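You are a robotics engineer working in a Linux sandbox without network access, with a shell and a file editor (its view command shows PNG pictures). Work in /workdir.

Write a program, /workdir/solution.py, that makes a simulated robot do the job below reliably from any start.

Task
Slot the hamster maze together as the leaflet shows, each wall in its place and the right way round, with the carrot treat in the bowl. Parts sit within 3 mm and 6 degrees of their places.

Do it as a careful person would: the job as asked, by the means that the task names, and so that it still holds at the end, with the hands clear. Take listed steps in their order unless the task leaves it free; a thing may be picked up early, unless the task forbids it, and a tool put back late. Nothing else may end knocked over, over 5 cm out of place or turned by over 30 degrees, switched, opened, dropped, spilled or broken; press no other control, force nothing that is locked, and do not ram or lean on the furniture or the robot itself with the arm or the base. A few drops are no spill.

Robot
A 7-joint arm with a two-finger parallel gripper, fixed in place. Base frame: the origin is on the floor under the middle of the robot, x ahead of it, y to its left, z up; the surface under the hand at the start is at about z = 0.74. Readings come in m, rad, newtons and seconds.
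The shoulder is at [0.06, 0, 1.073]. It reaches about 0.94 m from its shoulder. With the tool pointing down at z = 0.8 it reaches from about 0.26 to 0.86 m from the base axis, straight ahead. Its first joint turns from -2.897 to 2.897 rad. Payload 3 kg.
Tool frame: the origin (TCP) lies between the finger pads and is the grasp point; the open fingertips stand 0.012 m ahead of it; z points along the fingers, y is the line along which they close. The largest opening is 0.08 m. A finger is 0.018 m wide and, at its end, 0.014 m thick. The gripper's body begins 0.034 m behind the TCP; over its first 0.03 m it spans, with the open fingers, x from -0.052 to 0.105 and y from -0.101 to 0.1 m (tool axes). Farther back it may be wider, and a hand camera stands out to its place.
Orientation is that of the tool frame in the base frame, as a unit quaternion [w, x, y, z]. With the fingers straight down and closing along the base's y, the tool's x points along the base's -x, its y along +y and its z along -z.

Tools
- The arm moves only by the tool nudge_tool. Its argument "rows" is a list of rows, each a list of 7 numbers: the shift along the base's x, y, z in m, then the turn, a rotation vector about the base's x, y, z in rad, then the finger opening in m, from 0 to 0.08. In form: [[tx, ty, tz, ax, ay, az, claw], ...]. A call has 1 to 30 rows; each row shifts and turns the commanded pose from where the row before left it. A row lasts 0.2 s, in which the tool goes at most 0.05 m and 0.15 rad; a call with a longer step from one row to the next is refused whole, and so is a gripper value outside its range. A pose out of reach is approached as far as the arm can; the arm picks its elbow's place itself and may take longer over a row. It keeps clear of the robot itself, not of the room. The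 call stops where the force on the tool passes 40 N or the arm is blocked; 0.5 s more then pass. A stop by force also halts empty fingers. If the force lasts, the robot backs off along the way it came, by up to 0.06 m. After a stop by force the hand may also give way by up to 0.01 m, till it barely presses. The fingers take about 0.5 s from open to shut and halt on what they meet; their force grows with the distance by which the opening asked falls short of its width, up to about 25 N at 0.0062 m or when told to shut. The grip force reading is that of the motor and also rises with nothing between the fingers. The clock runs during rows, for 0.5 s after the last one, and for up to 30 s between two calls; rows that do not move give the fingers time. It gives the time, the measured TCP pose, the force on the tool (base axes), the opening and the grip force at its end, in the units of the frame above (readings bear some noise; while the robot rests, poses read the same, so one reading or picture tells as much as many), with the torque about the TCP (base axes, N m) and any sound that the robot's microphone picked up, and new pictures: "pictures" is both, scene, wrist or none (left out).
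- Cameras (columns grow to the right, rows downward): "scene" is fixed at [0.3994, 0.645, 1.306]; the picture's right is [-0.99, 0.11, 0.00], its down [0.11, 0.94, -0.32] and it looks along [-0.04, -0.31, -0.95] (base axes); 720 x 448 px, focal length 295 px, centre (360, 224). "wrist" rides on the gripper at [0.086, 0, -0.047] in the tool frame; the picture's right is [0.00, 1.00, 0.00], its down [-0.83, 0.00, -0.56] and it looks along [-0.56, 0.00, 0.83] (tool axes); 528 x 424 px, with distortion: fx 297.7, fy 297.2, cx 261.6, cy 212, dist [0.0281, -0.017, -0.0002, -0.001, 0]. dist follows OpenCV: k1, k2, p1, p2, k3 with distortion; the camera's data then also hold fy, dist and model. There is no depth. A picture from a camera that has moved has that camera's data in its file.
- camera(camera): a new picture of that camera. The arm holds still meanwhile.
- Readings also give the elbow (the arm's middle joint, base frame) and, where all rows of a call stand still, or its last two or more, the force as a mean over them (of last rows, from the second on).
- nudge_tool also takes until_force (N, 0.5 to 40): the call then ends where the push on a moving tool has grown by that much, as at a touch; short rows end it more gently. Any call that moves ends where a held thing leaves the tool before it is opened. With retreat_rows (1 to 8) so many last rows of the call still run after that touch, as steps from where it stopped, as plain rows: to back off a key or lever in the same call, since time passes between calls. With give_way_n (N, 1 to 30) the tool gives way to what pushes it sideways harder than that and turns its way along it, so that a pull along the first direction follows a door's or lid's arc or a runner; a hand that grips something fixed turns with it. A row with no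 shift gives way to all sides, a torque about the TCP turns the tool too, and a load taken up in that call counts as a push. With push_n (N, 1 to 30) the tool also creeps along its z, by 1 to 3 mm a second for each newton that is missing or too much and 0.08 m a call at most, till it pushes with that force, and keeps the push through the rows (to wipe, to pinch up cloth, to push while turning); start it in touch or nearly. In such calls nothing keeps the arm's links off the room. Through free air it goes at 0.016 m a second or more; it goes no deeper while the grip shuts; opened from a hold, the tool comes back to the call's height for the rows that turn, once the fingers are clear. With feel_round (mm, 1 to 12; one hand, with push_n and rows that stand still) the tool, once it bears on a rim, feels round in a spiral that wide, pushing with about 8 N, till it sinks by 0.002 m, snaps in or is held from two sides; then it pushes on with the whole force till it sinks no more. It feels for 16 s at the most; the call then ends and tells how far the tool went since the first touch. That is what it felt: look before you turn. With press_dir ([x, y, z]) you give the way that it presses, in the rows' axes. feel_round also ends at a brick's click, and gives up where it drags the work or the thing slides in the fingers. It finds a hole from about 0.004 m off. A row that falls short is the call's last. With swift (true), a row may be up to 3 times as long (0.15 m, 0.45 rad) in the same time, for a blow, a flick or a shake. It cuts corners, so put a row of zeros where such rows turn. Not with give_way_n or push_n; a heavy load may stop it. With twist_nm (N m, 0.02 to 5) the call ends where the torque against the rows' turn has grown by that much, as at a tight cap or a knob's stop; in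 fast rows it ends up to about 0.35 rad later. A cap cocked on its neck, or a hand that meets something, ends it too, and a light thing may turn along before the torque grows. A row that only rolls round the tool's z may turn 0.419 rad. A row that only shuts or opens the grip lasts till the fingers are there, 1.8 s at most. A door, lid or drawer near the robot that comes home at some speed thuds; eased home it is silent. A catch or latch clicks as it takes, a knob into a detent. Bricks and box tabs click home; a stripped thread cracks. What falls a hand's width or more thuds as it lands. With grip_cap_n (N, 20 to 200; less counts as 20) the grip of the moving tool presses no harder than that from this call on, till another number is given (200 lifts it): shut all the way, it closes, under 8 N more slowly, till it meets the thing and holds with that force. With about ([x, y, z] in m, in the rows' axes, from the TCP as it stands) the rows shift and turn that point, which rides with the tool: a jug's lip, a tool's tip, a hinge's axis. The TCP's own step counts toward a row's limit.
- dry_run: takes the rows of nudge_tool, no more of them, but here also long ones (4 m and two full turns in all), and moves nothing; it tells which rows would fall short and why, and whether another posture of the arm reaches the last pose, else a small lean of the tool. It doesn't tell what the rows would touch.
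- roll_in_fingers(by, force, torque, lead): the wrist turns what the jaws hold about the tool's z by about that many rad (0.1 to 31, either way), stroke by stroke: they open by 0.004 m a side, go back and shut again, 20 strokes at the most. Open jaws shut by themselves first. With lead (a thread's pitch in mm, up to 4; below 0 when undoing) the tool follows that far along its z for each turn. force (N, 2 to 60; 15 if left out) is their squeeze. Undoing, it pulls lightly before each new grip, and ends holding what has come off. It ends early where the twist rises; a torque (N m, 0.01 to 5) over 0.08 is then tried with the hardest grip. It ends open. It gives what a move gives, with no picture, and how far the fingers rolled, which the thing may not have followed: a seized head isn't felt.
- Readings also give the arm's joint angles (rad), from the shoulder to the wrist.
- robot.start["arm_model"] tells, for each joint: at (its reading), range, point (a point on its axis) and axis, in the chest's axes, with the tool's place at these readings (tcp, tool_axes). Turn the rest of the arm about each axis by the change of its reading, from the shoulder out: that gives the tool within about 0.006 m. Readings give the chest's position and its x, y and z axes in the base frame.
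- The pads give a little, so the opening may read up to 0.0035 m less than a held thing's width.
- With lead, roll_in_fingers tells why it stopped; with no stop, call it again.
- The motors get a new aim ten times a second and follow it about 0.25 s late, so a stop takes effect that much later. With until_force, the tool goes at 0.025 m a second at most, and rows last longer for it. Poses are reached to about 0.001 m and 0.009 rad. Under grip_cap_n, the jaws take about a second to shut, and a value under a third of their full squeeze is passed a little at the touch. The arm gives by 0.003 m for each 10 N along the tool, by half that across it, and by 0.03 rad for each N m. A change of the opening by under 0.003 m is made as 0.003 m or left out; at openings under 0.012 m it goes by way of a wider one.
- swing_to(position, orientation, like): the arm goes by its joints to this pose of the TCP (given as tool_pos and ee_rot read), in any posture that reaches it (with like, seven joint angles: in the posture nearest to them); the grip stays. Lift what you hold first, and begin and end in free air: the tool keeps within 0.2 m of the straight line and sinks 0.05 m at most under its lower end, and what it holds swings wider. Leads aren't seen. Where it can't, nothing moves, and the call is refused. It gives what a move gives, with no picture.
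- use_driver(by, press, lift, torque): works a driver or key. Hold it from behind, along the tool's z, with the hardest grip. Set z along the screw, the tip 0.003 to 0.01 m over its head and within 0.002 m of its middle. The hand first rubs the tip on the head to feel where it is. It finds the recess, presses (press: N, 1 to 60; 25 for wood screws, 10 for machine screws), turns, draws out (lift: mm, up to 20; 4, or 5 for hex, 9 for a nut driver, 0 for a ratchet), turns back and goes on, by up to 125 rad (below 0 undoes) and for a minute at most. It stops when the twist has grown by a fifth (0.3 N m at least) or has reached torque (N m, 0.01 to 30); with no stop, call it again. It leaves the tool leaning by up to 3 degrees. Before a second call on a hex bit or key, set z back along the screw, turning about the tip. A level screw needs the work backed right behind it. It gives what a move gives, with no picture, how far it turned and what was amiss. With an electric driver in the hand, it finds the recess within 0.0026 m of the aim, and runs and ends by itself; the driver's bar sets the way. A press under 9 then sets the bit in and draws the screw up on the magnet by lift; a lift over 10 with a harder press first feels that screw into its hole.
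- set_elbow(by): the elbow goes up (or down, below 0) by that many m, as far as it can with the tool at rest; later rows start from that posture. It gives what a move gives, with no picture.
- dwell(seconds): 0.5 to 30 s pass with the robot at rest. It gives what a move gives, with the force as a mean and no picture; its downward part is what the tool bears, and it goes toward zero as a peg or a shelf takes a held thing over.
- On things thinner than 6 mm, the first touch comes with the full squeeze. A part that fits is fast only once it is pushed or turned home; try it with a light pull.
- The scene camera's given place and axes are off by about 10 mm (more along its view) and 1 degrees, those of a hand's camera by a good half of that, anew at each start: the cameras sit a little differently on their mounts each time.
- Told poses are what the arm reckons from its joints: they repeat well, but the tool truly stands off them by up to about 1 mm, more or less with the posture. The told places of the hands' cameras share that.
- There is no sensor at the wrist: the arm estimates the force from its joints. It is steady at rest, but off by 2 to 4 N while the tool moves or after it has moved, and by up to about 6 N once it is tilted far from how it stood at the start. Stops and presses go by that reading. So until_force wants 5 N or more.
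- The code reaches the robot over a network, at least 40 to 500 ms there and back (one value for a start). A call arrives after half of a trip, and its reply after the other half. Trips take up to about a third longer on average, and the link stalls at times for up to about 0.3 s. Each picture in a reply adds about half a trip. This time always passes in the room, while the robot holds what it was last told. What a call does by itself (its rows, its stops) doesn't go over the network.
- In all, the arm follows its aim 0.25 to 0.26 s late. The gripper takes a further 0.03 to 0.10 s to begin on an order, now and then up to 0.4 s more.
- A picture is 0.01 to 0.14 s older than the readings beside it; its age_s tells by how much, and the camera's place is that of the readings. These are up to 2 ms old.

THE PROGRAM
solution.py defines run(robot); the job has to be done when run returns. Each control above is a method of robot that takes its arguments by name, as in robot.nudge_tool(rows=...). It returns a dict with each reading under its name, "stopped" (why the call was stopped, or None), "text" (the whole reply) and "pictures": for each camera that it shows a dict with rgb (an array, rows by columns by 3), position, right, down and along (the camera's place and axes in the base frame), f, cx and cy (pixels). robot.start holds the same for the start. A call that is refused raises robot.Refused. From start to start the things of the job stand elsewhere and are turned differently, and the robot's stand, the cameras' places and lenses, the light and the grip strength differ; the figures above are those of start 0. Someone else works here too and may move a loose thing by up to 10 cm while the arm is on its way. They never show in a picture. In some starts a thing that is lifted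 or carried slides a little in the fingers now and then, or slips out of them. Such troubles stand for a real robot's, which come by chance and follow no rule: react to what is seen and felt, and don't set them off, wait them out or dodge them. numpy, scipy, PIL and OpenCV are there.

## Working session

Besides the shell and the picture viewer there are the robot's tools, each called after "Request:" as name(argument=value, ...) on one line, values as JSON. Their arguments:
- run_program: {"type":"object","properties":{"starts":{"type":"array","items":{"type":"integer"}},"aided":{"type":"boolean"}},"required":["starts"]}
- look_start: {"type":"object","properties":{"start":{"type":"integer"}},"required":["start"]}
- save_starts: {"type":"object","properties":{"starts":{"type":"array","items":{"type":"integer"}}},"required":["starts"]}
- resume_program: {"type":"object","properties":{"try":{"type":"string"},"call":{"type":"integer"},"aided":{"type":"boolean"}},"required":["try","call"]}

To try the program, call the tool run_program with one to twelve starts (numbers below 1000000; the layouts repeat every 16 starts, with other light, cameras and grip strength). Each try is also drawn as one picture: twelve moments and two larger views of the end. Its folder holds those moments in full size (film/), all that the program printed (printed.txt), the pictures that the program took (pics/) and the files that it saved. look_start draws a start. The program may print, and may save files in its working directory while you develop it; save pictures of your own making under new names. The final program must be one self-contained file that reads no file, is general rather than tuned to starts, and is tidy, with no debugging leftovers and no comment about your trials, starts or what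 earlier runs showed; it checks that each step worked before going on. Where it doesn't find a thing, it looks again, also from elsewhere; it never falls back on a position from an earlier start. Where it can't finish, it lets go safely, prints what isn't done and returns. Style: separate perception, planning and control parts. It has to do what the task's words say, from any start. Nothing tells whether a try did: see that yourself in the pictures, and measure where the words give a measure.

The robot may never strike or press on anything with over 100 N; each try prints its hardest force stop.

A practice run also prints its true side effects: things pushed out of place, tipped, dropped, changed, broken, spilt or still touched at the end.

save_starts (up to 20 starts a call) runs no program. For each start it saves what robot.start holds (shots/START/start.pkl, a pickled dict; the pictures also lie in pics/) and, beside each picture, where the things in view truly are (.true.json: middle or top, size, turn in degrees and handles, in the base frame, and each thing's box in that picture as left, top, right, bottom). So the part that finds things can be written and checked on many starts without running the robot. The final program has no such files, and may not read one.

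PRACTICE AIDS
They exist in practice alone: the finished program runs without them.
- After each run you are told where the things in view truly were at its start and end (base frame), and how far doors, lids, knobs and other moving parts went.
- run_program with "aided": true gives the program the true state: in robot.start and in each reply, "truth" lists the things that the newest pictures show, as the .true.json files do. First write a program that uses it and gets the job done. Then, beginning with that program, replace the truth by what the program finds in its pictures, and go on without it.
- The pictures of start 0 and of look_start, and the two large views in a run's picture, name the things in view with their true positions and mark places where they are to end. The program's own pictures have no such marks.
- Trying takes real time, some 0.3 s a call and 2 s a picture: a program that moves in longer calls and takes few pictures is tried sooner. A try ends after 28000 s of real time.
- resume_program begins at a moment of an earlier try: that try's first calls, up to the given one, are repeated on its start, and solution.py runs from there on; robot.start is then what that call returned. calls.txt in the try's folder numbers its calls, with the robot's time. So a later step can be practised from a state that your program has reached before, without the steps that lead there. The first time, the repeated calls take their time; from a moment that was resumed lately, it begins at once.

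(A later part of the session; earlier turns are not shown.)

```bash
cd /workdir; cat src/70_job.py
```

```text
# ----------------------------------------------------------------------------------------------
# The job
# ----------------------------------------------------------------------------------------------

FLOOR_VIEWS = [viewpoint((0, -0.02, 0), 0.30, 0, -10 * DEG), viewpoint((0.11, -0.04, 0), 0.27, 0, -25 * DEG),
               viewpoint((-0.11, -0.04, 0), 0.27, 0, -25 * DEG), viewpoint((0, -0.02, 0), 0.22, 90 * DEG),
               viewpoint((0, -0.02, 0), 0.22, -45 * DEG)]
RACK_VIEWS = {LONG: camera_at((-0.303, -0.09, 0.235)), CROSS: camera_at((0.14, 0.0, 0.195), -90 * DEG)}
OVERVIEWS = {shape: [viewpoint((x, 0.01, 0), 0.40, 0, lean * DEG, swing * DEG)
                     for lean, swing in ((-3, 16), (-22, -16))]
             for shape, x in ((LONG, -0.15), (CROSS, 0.13))}
SEARCH_PLACES = np.array([(x, y, BOARD_Z) for y in (-0.15, 0.05) for x in (-0.22, 0.17, 0.0, -0.42, 0.38)])
ATTEMPTS = 12
SEATED, SWING_HEIGHT = 0.0025, 0.35


class Job:
    """Builds the maze. It keeps track of where each part is, and has perception, planning and the arm work together.

    `latest` holds the overviews that are still up to date, and `before` those from before a wall was moved.
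    """

    def __init__(self, robot):
        self.start = robot.start
        self.arm, self.reach = Arm(robot), Reach(robot.start)
        self.parts, self.done = leaflet_parts(), []
        self.survey = self.held = None
        self.latest, self.before = {}, {}
        kinds = (self.walls(LONG), RACKS[LONG]), (self.walls(CROSS), RACKS[CROSS]), (self.posts(), POST_STANDS)
        for kind, frames in kinds:
            for part, frame in zip(kind, frames):
                part.frame = frame

    def walls(self, shape):
        return [part for part in self.parts if isinstance(part, Wall) and part.shape is shape]

    def posts(self):
        return [part for part in self.parts if isinstance(part, Post)]

    def others(self, *parts):
        return [box for other in self.parts if other not in parts and other.frame is not None
                for box in other.boxes(other.frame)]

    def alike(self, post):
        return [wall_box(wall.shape, wall.frame, 0.002) for wall in self.walls(LONG) + self.walls(CROSS)
                if wall.colour == post.colour]

    def obstacles(self, part=None):
        return fixed_boxes() + self.others(part)

    # Getting about

    def way_to(self, goal):
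        """The way up, across and down to a pose, over everything on the board.

        Small parts would roll off the table if they fell far or near its edge. So the bowl and the carrot are
        carried low, and a post over the middle of the board.
        """
        arm, part = self.arm, self.held and self.held.part
        corners = [arm.aim, goal]
        if isinstance(part, Post) and abs(goal[0, 3] - arm.aim[0, 3]) > 0.05:
            inner = [shifted(tool, max(-0.01 - tool[1, 3], 0) * EY) for tool in corners]
            corners[1:1] = [tool for tool in inner if self.reach.joints(at_height(tool, 0.22)) is not None]
        way = [arm.aim] + [tool for leg in pairwise(corners) for tool in self.reach.route(*leg, 0.015)]
        sags = (0, self.held.sag) if part else ()
        load = [box for sag in sags for box in part.boxes(shifted(self.held.in_hand, sag * EZ))]
        heights = travel_heights(way, arm.opening, load, self.obstacles(part))
        if isinstance(part, (Bowl, Carrot)):
            return [at_height(tool, z) for tool, z in zip(way, ndimage.maximum_filter1d(heights, 5))] + [goal]
        corners = [at_height(tool, max(heights.max(), tool[2, 3])) for tool in corners]
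        return [corners[0]] + [tool for leg in pairwise(corners) for tool in self.reach.route(*leg)] + [goal]

    def travel(self, goal):
        """Goes to a pose. If a joint comes to its end on the way, the arm is lifted and swung into a better posture."""
        arm = self.arm
        stopped = arm.move(*self.way_to(goal), rest=2)
        if stopped == arm.OUT_OF_REACH and (above := self.reach.easy(at_height(goal, SWING_HEIGHT))) is not None:
            arm.move(*self.reach.lifted(arm.joints, SWING_HEIGHT))
            if arm.tool[2, 3] > SWING_HEIGHT - 0.08:
                arm.swing(above, self.reach.joints(above))
                stopped = arm.move(*self.way_to(goal), rest=2)
        if stopped:
            raise Trouble(f"the arm was stopped on its way ({stopped})")
        arm.settle()

    def go_to_look(self, tools):
        """Goes to the first of these poses that can be reached, or near it."""
        for tool in tools:
            tool = self.reach.easy(tool)
            if tool is not None:
                least, = travel_heights([tool], self.arm.opening, [], self.obstacles())
                return self.travel(at_height(tool, max(tool[2, 3], least)))
        raise Trouble("a place to look from is out of reach")

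    def look(self, part=None):
        return self.survey.sighted(self.survey.view(self.arm.look(), self.others(part)))

    def look_at(self, point, distance, yaw, part=None, swing=0.0):
        """A view of a point, with the wrist near a given yaw, from where nothing known is in the way if that can be."""
        tools = [viewpoint(point, distance, yaw + turn * DEG, lean * DEG, swing)
                 for lean in (0, -24) for turn in (0, 30, -30, 60, -60, 90, -90)]
        around = point + 0.01 * np.array([EX, -EX, EY, -EY])
        self.go_to_look(sorted(tools, key=lambda tool: hidden(self.others(part), tool @ MOUNT, around).sum()))
        return self.look(part)

    def look_twice(self, part, distance):
        point, yaw = apply(part.frame, part.middle), yaw_of(self.arm.aim)
        return [self.look_at(point, distance, yaw, part, swing * DEG) for swing in (-20, 20)]

    def overview(self, rack, part=None):
        """Two views of the maze and a rack, always from the same places. They also show whether anything has slid."""
        pictures = []
        for tool in OVERVIEWS[rack]:
            self.go_to_look([tool])
            pictures.append(self.arm.look())
        move = self.survey.follow(pictures, self.others(part))
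        self.set_board(self.survey.board)
        for placed in self.done:
            placed.frame = move @ placed.frame
        self.latest = {rack: [self.survey.view(picture, self.others(part)) for picture in pictures]}
        return [self.survey.sighted(view) for view in self.latest[rack]]

    # Finding things

    def set_board(self, board):
        self.arm.frame = self.reach.board = board

    def find_maze_floor(self):
        """Finds the board roughly in the first pictures, and then exactly from several places over the maze floor."""
        arm = self.arm
        pictures = [Picture(self.start["pictures"][name], arm.gap) for name in ("scene", "wrist")]
        self.set_board(find_board(pictures, arm.tool))
        for _ in range(3):
            pictures = []
            for tool in FLOOR_VIEWS:
                self.go_to_look([tool, FLOOR_VIEWS[0]])
                pictures.append(arm.look())
                if len(pictures) == 1:
                    self.set_board(match_floor(pictures[0], arm.frame))
            boards = [arm.frame @ pose(grooves * (GROOVE_Y[1] - GROOVE_Y[0]) * EY) for grooves in (0, -1, 1)]
            surveys = [Survey(pictures, board, self.others()) for board in boards]
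            self.survey = max(surveys, key=lambda survey: survey.quality)
            self.set_board(self.survey.board)
            if self.survey.quality > 0.65:
                arm.skew = self.survey.skew
                return
        raise Trouble("The maze floor was not found.")

    def read_rack(self, shape):
        """Tells which wall stands where in a rack, and which way round."""
        views = self.overview(shape)
        self.go_to_look([RACK_VIEWS[shape]])
        close = self.look()
        walls, slots = self.walls(shape), RACKS[shape]
        colours = np.array([wall_colour(close, shape, slot) for slot in slots])
        misfit = np.linalg.norm(np.array([PAINTS[wall.colour] for wall in walls])[:, None] - colours, axis=2)
        for wall, k in zip(walls, linear_sum_assignment(misfit)[1]):
            wall.frame = slots[k]
        for wall in walls:
            for view in views + [close]:
                view.blockers = self.others(wall) + finger_boxes(view.tool, view.picture.gap, 0.001)
            frame, _ = place_in_slot(views + [close], shape, wall.frame)
            wall.frame = wall.rest = right_way_round(wall, close, frame)

    def read_stands(self):
        """Tells which post is in which stand."""
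        self.go_to_look([viewpoint(np.mean([stand[:3, 3] for stand in POST_STANDS], axis=0) + 0.066 * EZ, 0.22)])
        view = self.look()
        redness = [hues(view.colours(apply(stand, POST_HEAD_Z * EZ))[0])[0] for stand in POST_STANDS]
        for post in self.posts():
            post.frame = POST_STANDS[(np.argmax if post.colour == "red" else np.argmin)(redness)]

    def find_small(self, part, near):
        """Looks for the bowl, the carrot or a post, first near a point and then all over the board."""
        locate = {Bowl: locate_bowl, Carrot: locate_carrot, Post: locate_post}[type(part)]
        for place in sorted(SEARCH_PLACES, key=lambda place: np.linalg.norm(place - near)):
            views = []
            for swing in (-12, 12) if isinstance(part, Post) else (0,):
                self.go_to_look([viewpoint(place, 0.3 + 0.04 * isinstance(part, Post), swing=swing * DEG)])
                views.append(self.look(part))
            spots = head_spots(part, self.alike(part), *views) if isinstance(part, Post) else ground_spots(part, *views)
            for spot in spots[:3]:
                close = [self.look_at(spot, 0.18, 30 * DEG, part, swing * DEG) for swing in (-15, 15)]
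                frame, share = locate(part, views + close, spot)
                if share > 0.4:
                    return frame
        return None

    def read_slot(self, wall, slot):
        """The pose of a wall that stands in a rack slot."""
        views = self.overview(wall.shape, wall)
        self.go_to_look([RACK_VIEWS[wall.shape]])
        return place_in_slot(views + [self.look(wall)], wall.shape, slot)[0]

    def find_wall(self, wall):
        """Looks for a wall where it came from, and then wherever its paint newly shows."""
        for rack, before in self.before.items():
            views = self.overview(rack, wall)
            if rack is wall.shape and still_there(wall, views, before):
                return self.read_slot(wall, slot_at(wall.rest))
            rough = search_wall(wall, views, before)
            frame = self.look_over(wall, views, rough) if on_table(rough[:3, 3]) else None
            if frame is not None:
                return frame if slot_at(frame) is None else self.read_slot(wall, slot_at(frame))
        return None

    def look_over(self, wall, views, rough):
        """The pose of a wall that is near a rough pose, from these views and closer ones, or None."""
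        for yaw, enough in ((30, 0.65), (-60, 0.45)):
            middle = apply(rough, wall.middle)
            views += [self.look_at(middle, 0.27, yaw * DEG, wall, swing * DEG) for swing in (-22, 22)]
            frame, share = locate_wall(wall, views, rough)
            if share > enough:
                return frame
        return None

    def find(self, part):
        """Finds a part again, beginning where it was last seen."""
        last, part.frame = part.frame, None
        if last is not None and not isinstance(part, Wall):
            self.overview(LONG)
        near = SEARCH_PLACES[int(isinstance(part, Carrot))] if last is None else apply(last, part.middle)
        part.frame = self.find_wall(part) if isinstance(part, Wall) else self.find_small(part, near)
        if part.frame is None:
            raise Trouble(f"the {part.name} was not found")

    def check(self, part):
        """Looks whether a part is where it was left, and notes its pose. Returns whether it is."""
        if isinstance(part, Carrot):
            bowl = self.parts[0]
            return carrot_in_bowl(part, self.look_at(part.frame[:3, 3], 0.16, yaw_of(self.arm.aim), part), bowl.frame)
        views = self.overview(part.shape, part) if isinstance(part, Wall) else self.look_twice(part, 0.17)
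        frame, share = confirm(part, views, part.frame)
        if share > 0.3:
            part.frame = frame
        return share > 0.3

    # Moving a part

    def clasp(self, part):
        if self.arm.grip(0.0):
            raise Trouble(f"the {part.name} stood in the way of a finger")
        if not part.least_gap < self.arm.gap < 1.5 * part.width:
            raise Trouble(f"the {part.name} is not in the fingers")

    def take(self, part, hold):
        """Grips a part and lifts it a little. A part that is not held in a rack is first checked to be still there."""
        arm, self.latest = self.arm, {}
        arm.opening = open_width(part)
        self.travel(shifted(part.frame @ hold, 0.042 * (part.frame[:3, 2] if isinstance(part, Wall) else EZ)))
        if not isinstance(part, Wall):
            view = self.survey.view(arm.look(), self.others(part))
            if view.shows(box_points(part.boxes(part.frame)[-1], 0.005)).mean() > 0.8:
                spread = (0.001, 0.001, 0.0003, 0, 0, 0)
                frame, share = fit_pose(cues_of(part, [view]), [part.frame], spread, part.middle)
                if share < 0.3:
                    raise Trouble(f"the {part.name} is no longer where it was")
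                part.frame = frame
                arm.move(shifted(frame @ hold, 0.030 * EZ), rest=0)
        if arm.move(part.frame @ hold, pace=0.01, until_force=6):
            raise Trouble(f"the fingers met something at the {part.name}")
        self.clasp(part)
        if not isinstance(part, Wall):
            part.rest = as_held(part, part.frame, hold)
        self.held = follow(part, self.survey.view(arm.look(), []))
        arm.move(shifted(arm.aim, way_out(part)), pace=0.008, rest=0)

    def carry_over(self, goal, height):
        self.travel(shifted(goal, (height + self.held.sag + 0.01) * EZ) @ inverse(self.held.in_hand))

    def release(self, frame):
        arm, part, self.held = self.arm, self.held.part, None
        part.frame = frame
        arm.grip(max(arm.gap, part.width) + LOOSE)
        arm.move(shifted(arm.aim, 0.04 * EZ), pace=0.01, rest=0)

    def sight_load(self):
        """Where the held part is now."""
        part = self.held.part
        if self.arm.gap < part.least_gap:
            raise Trouble("it slipped out of the fingers")
        view = self.survey.view(self.arm.look(), self.others(part))
        if not self.held.measure(view):
            raise Trouble("it slid in the fingers")
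        frame = view.tool @ self.held.in_hand
        view.blockers += part.boxes(frame)
        over_floor = ground_level(frame[:3, 3]) == 0
        part.frame = self.survey.sighted(view, floor=over_floor, rails=not over_floor).tool @ self.held.in_hand
< truncated lines 289-363 >
..., its higher end first, and feels how high it is then."""
        arm, home, rises = self.arm, nearest_home(wall, self.survey.floor), []
        arm.opening = 0.0
        spots = [(wall.shape.bays[k], 0, wall.shape.height + FINGERTIP) for k in (0, -1)]
        for spot in sorted(spots, key=lambda spot: -apply(wall.frame, spot)[2]):
            top = apply(home, spot)
            tool = min((tool_down(top, yaw * DEG) for yaw in range(-135, 180, 45)),
                       key=lambda tool: strain(shifted(tool, 0.004 * EZ), [0.0], self.obstacles(wall), self.reach)
                       + awkward(tool, self.reach))
            self.travel(at_height(tool, apply(wall.frame, spot)[2] + 0.02))
            arm.lower(top[2] - 0.004, 12.0)
            arm.press(15.0)
            rises.append(arm.tool[2, 3] - top[2])
            arm.move(shifted(arm.aim, 0.02 * EZ), rest=0)
        wall.frame = shifted(home, max(*rises, 0.0) * EZ)

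    def straighten(self, post):
        """Sets a post that leans in its hole upright, by shutting the fingers on its head."""
        arm, home = self.arm, nearest_home(post, self.survey.floor)
        yaw = np.arctan2(post.frame[1, 2], post.frame[0, 2])
        tool = min((tool_down(apply(home, POST_HEAD_Z * EZ), yaw + turn) for turn in (0, np.pi)),
                   key=lambda tool: awkward(tool, self.reach))
        arm.opening = post.width + 0.024
        self.travel(shifted(tool, 0.04 * EZ))
        miss = difference(arm.aim, self.look().tool)[0]
        arm.move(shifted(tool, miss), pace=0.01, until_force=6)
        arm.grip(0.0)
        arm.grip(post.width + LOOSE)
        arm.move(shifted(arm.aim, 0.04 * EZ), pace=0.01, rest=0)
        post.frame = home

    def plan_home(self, part):
        candidates = [(cost, hold) for cost, hold in holds(part) if in_sight(part, hold)]
        return plan_carry(part, candidates, homes(part, self.survey.floor), self.obstacles(part), self.reach)

    def carry_home(self, part, hold, goal):
        self.take(part, hold)
        self.carry_over(goal, part.entry)
        self.release(self.seat(goal, part.entry))

    # After a mishap

    def handy_slots(self, wall):
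        """The free rack slots, first those from which a wall can be carried home."""
        def rank(slot):
            return self.planned_at(wall, slot, self.plan_home) is None, np.linalg.norm(slot[:2, 3])

        return sorted(free_slots(wall, self.others(wall)), key=rank)

    def rack(self):
        """Stands the held wall in the rack. It is first pressed on a rail, which sets it level in the fingers."""
        arm, wall, depth = self.arm, self.held.part, RAIL_Z - BOARD_Z
        in_hands = self.held.in_hand, self.held.gripped
        for along, in_hand, slot in product((0, 0.02, -0.02), in_hands, self.handy_slots(wall)):
            self.held.in_hand, hold, slot = in_hand, inverse(in_hand), slot @ pose(along * EX)
            if feasible(slot @ hold, [wall.width + LOOSE], self.obstacles(wall), self.reach):
                break
        else:
            raise Trouble(f"no slot can be reached with the {wall.name}")
        on_rail = slot @ pose((0, np.mean(RAIL_SIDES), depth))
        self.carry_over(on_rail, 0.0)
        arm.lower((on_rail @ hold)[2, 3] - 0.012, 6.0)
        arm.press(10.0)
        view = self.survey.view(arm.look(), [])
        wall.frame = on_rail
        self.held = follow(wall, view)
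        arm.move(shifted(arm.aim, 0.008 * EZ), pace=0.008, rest=2)
        self.seat(slot, depth)
        self.release(slot)
        wall.frame = self.read_slot(wall, slot)

    def set_down(self):
        """Lowers the held part where it is until it rests on something, and lets go."""
        arm = self.arm
        arm.lower((at_height(self.held.part.home, TABLE_Z) @ inverse(self.held.in_hand))[2, 3], 5.0)
        self.release(arm.tool @ self.held.in_hand)

    def put_back(self):
        """Puts a small part back where it was taken from."""
        part = self.held.part
        self.carry_over(part.rest, part.entry)
        if isinstance(part, Post) and tilt(part.rest) < 10 * DEG:
            self.release(self.seat(part.rest, part.entry + 0.002))
        else:
            self.set_down()

    def let_go(self):
        """Frees the hand after a mishap. Returns whether the part's place is known afterwards."""
        arm, part = self.arm, self.held and self.held.part
        try:
            if isinstance(part, Wall) and part.least_gap < arm.gap < 1.5 * part.width:
                self.rack()
                return True
            if part and arm.gap > part.least_gap:
                (self.set_down if isinstance(part, Wall) else self.put_back)()
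        except Trouble as trouble:
            print(f"{part.name}: {trouble}")
            if self.held and arm.gap > part.least_gap:
                self.set_down()
        if self.held:
            part.frame, self.held = arm.tool @ self.held.in_hand, None
        arm.grip(min(arm.gap + 0.02, WIDE_OPEN))
        arm.move(at_height(arm.aim, max(arm.aim[2, 3], 0.16)))
        return False

    # Small parts that can't be taken where they are

    def planned_at(self, part, frame, plan):
        """The plan that there would be for a part if it were at another pose."""
        frame, part.frame = part.frame, frame
        result = plan(part)
        part.frame = frame
        return result

    def rake(self, part, plan):
        """Slides a small part to a place for which there is a plan, with a post that then goes back where it was."""
        arm = self.arm
        post = min((post for post in self.posts() if post is not part),
                   key=lambda post: np.linalg.norm(post.frame[:3, 3] - part.frame[:3, 3]))
        obstacles = fixed_boxes() + self.others(part, post)
        rakes = list(islice(plan_rakes(part, post, obstacles, self.reach), 12))
        if not rakes:
            raise Trouble(f"the {part.name} can't be reached")
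        hold, way, end = next((rake for rake in rakes if self.planned_at(part, rake[2], plan)), rakes[0])
        self.take(post, hold)
        self.carry_over(way[0], BOWL_HEIGHT)
        self.bring(shifted(way[0], (BOWL_HEIGHT + 0.01) * EZ), 2)
        if not arm.lower((way[0] @ inverse(self.held.in_hand))[2, 3]):
            arm.move(*(shifted(arm.aim, frame[:3, 3] - way[0][:3, 3]) for frame in way[1:]), pace=0.03, until_force=7)
            part.frame = end
        self.put_back()

    def rearrange(self, part, plan):
        """Puts a part down anew as planned, or first slides it to where that can be done."""
        planned = plan(part)
        if planned:
            hold, goal = planned
            self.take(part, hold)
            self.travel(shifted(goal @ inverse(self.held.in_hand), 0.015 * EZ))
            self.set_down()
        else:
            self.rake(part, plan)
        return False

    # Fallen walls

    def plan_pinch(self, wall):
        return plan_pinch(wall, free_slots(wall, self.others(wall)), self.obstacles(wall), self.reach)

    def plan_lifting(self, wall, holds_of):
        @cache
        def places():
            return [place for place in trestle_places(wall, self.survey.floor)
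                    if self.planned_at(wall, place, self.plan_pinch)]

        obstacles = self.obstacles(wall)
        return plan_lifting(holds_of(wall, obstacles), places, obstacles, self.reach) if lying(wall.frame) else None

    def lift_clear(self):
        """Raises the held wall a little, and aside if it would catch on something on its way up."""
        arm, wall = self.arm, self.held.part
        raised = shifted(arm.aim, 0.015 * EZ)
        aside = way_up(raised, arm.gap, wall_box(wall.shape, self.held.in_hand), self.obstacles(wall))
        if arm.move(raised, shifted(raised, aside + 0.005 * EZ), pace=0.008, until_force=6):
            raise Trouble(f"the {wall.name} is caught on something")

    def pinch(self, wall, tool, opening, hold):
        """Takes a fallen wall by its faces and stands it in the rack. It lines up with the fingers as they rise."""
        arm = self.arm
        arm.opening = opening
        self.travel(shifted(tool, 0.04 * wall.frame[:3, 2]))
        if arm.move(tool, pace=0.01, until_force=6):
            raise Trouble(f"the fingers met something at the {wall.name}")
        arm.grip(0.0)
        arm.move(shifted(tool, 0.015 * EZ), pace=0.008)
        if arm.move(shifted(arm.aim, -wall.shape.height * tool[2, 2] * EZ), pace=0.01, until_force=6):
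            raise Trouble(f"the {wall.name} is caught on something")
        self.clasp(wall)
        self.held = Held(wall, inverse(hold))
        self.lift_clear()
        self.rack()

    def lay_on_trestle(self, wall, tool, hold, width, place):
        """Lifts a lying wall by its edges onto the standing walls, where it can be taken by its faces."""
        arm = self.arm
        arm.opening = edge_opening(width)
        self.travel(shifted(tool, 0.04 * EZ))
        tool = shifted(tool, difference(arm.aim, self.look(wall).tool)[0])
        if arm.move(shifted(tool, 0.008 * EZ), pace=0.01, until_force=6):
            raise Trouble(f"the fingers met something at the {wall.name}")
        arm.lower(tool[2, 3] - 0.006, 5.0, pace=0.001)
        arm.grip(0.0)
        if abs(arm.gap - width) > 0.005:
            raise Trouble(f"the {wall.name} is not in the fingers")
        self.held = Held(wall, inverse(hold))
        arm.move(shifted(arm.aim, 0.008 * EZ), pace=0.008)
        self.lift_clear()
        self.carry_over(place, 0.0)
        self.set_down()
        self.follow_up(wall)

    def shove(self, wall, first, last, end):
        """Pushes a fallen wall along with the shut fingers."""
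        arm = self.arm
        arm.opening = 0.0
        self.travel(shifted(first, 0.04 * EZ))
        arm.move(first, last, pace=0.008, until_force=5)
        wall.frame = shifted(end, difference(arm.aim, last)[0] * (1, 1, 0))
        back_off = 0.003 * unit(first[:3, 3] - last[:3, 3])
        arm.move(shifted(arm.aim, back_off), shifted(arm.aim, 0.04 * EZ), pace=0.01, rest=0)
        self.follow_up(wall)

    def follow_up(self, wall):
        """Looks where a fallen wall has got to after it was moved."""
        frame = self.look_over(wall, self.overview(wall.shape, wall), wall.frame)
        if frame is None:
            raise Trouble(f"the {wall.name} is not where it was put")
        wall.frame = frame

    def rescue(self, wall):
        """One step toward standing a fallen wall in its rack again: by the surest means, or a shove that allows it."""
        if CROSS not in self.before:
            self.before[CROSS] = self.overview(CROSS, wall)
        self.latest, shoves = {}, plan_shoves(wall, self.obstacles(wall), self.reach)
        for plan, act in ((self.plan_pinch, self.pinch),
                          (partial(self.plan_lifting, holds_of=edge_holds), self.lay_on_trestle),
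                          (partial(self.plan_lifting, holds_of=slit_holds), self.lay_on_trestle)):
            if planned := plan(wall):
                return act(wall, *planned)
            for shove in shoves:
                if self.planned_at(wall, shove[2], plan):
                    return self.shove(wall, *shove)
        others = self.others(wall)
        at_present = openness(wall, wall.frame, others)
        shoves = [shove for shove in shoves if openness(wall, shove[2], others) > at_present + 0.005]
        if not shoves:
            raise Trouble(f"the {wall.name} can't be reached")
        self.shove(wall, *max(shoves, key=lambda shove: openness(wall, shove[2], others)))

    # The order of work

    def advance(self, part):
        """Takes one step toward bringing a part home. Returns whether its place is known afterwards."""
        obstacles = self.obstacles(part)
        if isinstance(part, (Wall, Post)) and above_home(part, self.survey.floor):
            (self.press_home if isinstance(part, Wall) else self.straighten)(part)
            return self.check(part)
        if isinstance(part, Wall):
            if slot_at(part.frame) is None:
                self.rescue(part)
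                return True
            self.before, part.rest = {part.shape: self.latest.get(part.shape) or self.overview(part.shape)}, part.frame
        if isinstance(part, Bowl) and tilt(part.frame) > 50 * DEG:
            return self.rearrange(part, lambda bowl: plan_tipping(bowl, obstacles, self.reach))
        if plan := self.plan_home(part):
            self.carry_home(part, *plan)
            return self.check(part)
        if isinstance(part, Post):
            places = [place for place in resting_places(part, obstacles)
                      if self.planned_at(part, place, self.plan_home)]
            return self.rearrange(part, lambda post: plan_carry(post, holds(post), places, obstacles, self.reach))
        if not isinstance(part, Wall):
            self.rake(part, self.plan_home)
            return False
        plan = plan_carry(part, holds(part), self.handy_slots(part)[:1], obstacles, self.reach)
        if not plan:
            raise Trouble(f"the {part.name} can't be reached")
        self.take(part, plan[0])
        self.rack()
        return True

    def fit(self, part, known=True):
        """Brings a part home, whatever happens to it on the way. Returns whether it is there."""
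        known = known and part.frame is not None
        for _ in range(ATTEMPTS):
            try:
                if not known:
                    self.find(part)
                if at_home(part, self.survey.floor):
                    return True
                known = self.advance(part)
            except Trouble as trouble:
                print(f"{part.name}: {trouble}")
                known = self.let_go()
                if part.frame is None:
                    break
        return False

    def recheck_posts(self):
        """Work on one post can tip the other in its hole, so each is looked at again after the other was touched."""
        for post in self.posts() * 3:
            seen = self.check(post)
            if seen and at_home(post, self.survey.floor):
                return
            self.done.remove(post)
            if not self.fit(post, seen):
                return
            self.done.append(post)

    def prepare(self):
        self.find_maze_floor()
        for shape in (CROSS, LONG):
            self.read_rack(shape)
        self.read_stands()

    def build(self):
        self.prepare()
        for part in self.parts:
            if part not in self.done:
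                if not self.fit(part):
                    break
                self.done.append(part)
        else:
            self.recheck_posts()
        self.go_to_look(FLOOR_VIEWS)


def run(robot):
    job = Job(robot)
    try:
        job.build()
    except Trouble as trouble:
        print(trouble)
    left = [part.name for part in job.parts if part not in job.done]
    print(f"Not in place: {', '.join(left)}." if left else "The maze is complete.")
```

```bash
cd /workdir; sed -n 286,366p src/70_job.py
```

```text
        view.blockers += part.boxes(frame)
        over_floor = ground_level(frame[:3, 3]) == 0
        part.frame = self.survey.sighted(view, floor=over_floor, rails=not over_floor).tool @ self.held.in_hand
        return part.frame

    def bring(self, target, rounds):
        """Moves the held part to a pose, by sight."""
        arm = self.arm
        for _ in range(rounds):
            frame = self.sight_load()
            shift, turn = difference(target, frame)
            if np.abs(shift[:2]).max() < 0.0003 and np.abs(turn).max() < 0.15 * DEG and abs(shift[2]) < 0.002:
                break
            if arm.move(shifted(turned(arm.aim, turn, frame[:3, 3]), shift), pace=0.015, rest=2, until_force=12):
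                raise Trouble("it met something on its way")

    # Setting a part into its place

    def work_in(self, goal, along, across):
        """Rubs the held part to and fro under a light push so that it drops in."""
        tool, yaw = self.arm.aim, 0.3 * across / 0.1 * isinstance(self.held.part, Wall)
        steps = [(0, across, 0), (along, 0, yaw), (0, -across, 0), (-along, 0, -yaw), (0, across / 2, 0), (0, 0, 0)]
        way = [shifted(turned(tool, turn * EZ, goal[:3, 3]), goal[:3, :2] @ (x, y)) for x, y, turn in steps]
        self.arm.rub(way, 5.0)

    def rises(self, goal):
        """How far each lower corner of the held part is above its place."""
        part = self.held.part
        if isinstance(part, Wall):
            return apply(inverse(goal) @ self.sight_load(), np.outer((-1, 1), part.shape.half * EX))[:, 2]
        return np.full(2, (self.arm.tool @ self.held.in_hand)[2, 3] - goal[2, 3])

    def sink(self, goal, entry):
        """Pushes the held part down into its place for as long as it makes headway. Returns its corners' rises."""
        arm, part = self.arm, self.held.part
        force, rises = 9.0 if isinstance(part, Wall) else 6.0, np.full(2, np.inf)
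        for tries_left in (3, 2, 1, 0):
            seated = (goal @ inverse(self.held.in_hand))[2, 3]
            if arm.aim[2, 3] < seated + 0.025 or not arm.lower(seated + 0.008, force):
                arm.lower(seated - 0.005, force, pace=0.002)
            before, rises = rises, self.rises(goal)
            caught_on_end = entry < 0.02 and np.ptp(rises) > 0.004
            stuck = rises.sum() > before.sum() - 0.002 and not caught_on_end
            if rises.max() < SEATED or isinstance(part, Post) or stuck or not tries_left:
                break
            if caught_on_end:
                nudge = (0.0012 * np.sign(rises[0] - rises[1]), 0, 0.004)
                arm.move(shifted(arm.aim, goal[:3, :3] @ nudge), rest=2)
            elif rises.max() < min(entry - 0.004, 0.025):
                self.work_in(goal, 0.0005, 0.0005)
            else:
                self.work_in(goal, 0.0012, 0.0015)
        return rises

    def seat(self, goal, entry):
        """Sets the held part, from above, into a place that it enters by `entry`. Returns the pose it has got to.

        A wall that sticks deep in the other walls' slits is left there, as drawing it out would lift them too.
        """
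        arm, part = self.arm, self.held.part
        hover = shifted(goal, (entry + 0.004) * EZ)
        for along, across in np.array(part.aims) * MM:
            self.bring(hover @ pose((along, across, 0)), 3)
            if isinstance(part, Carrot):
                arm.lower((goal @ inverse(self.held.in_hand))[2, 3])
                return goal
            rises = self.sink(goal, entry)
            if rises.max() < (SEATED if isinstance(part, Wall) else entry / 2):
                return goal
            if rises.max() < entry / 3 or rises.min() < SEATED and rises.max() < min(entry, 0.012) - 0.0015:
                return part.frame
            arm.move(shifted(arm.aim, (entry + 0.008 - rises.min()) * EZ), pace=0.01, rest=2)
        if isinstance(part, Wall):
            self.overview(part.shape, part)
        raise Trouble(f"the {part.name} does not go into its place")

    def press_home(self, wall):
        """Presses on a wall that stands too high in its place, its higher end first, and feels how high it is then."""
        arm, home, rises = self.arm, nearest_home(wall, self.survey.floor), []
        arm.opening = 0.0
        spots = [(wall.shape.bays[k], 0, wall.shape.height + FINGERTIP) for k in (0, -1)]
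```

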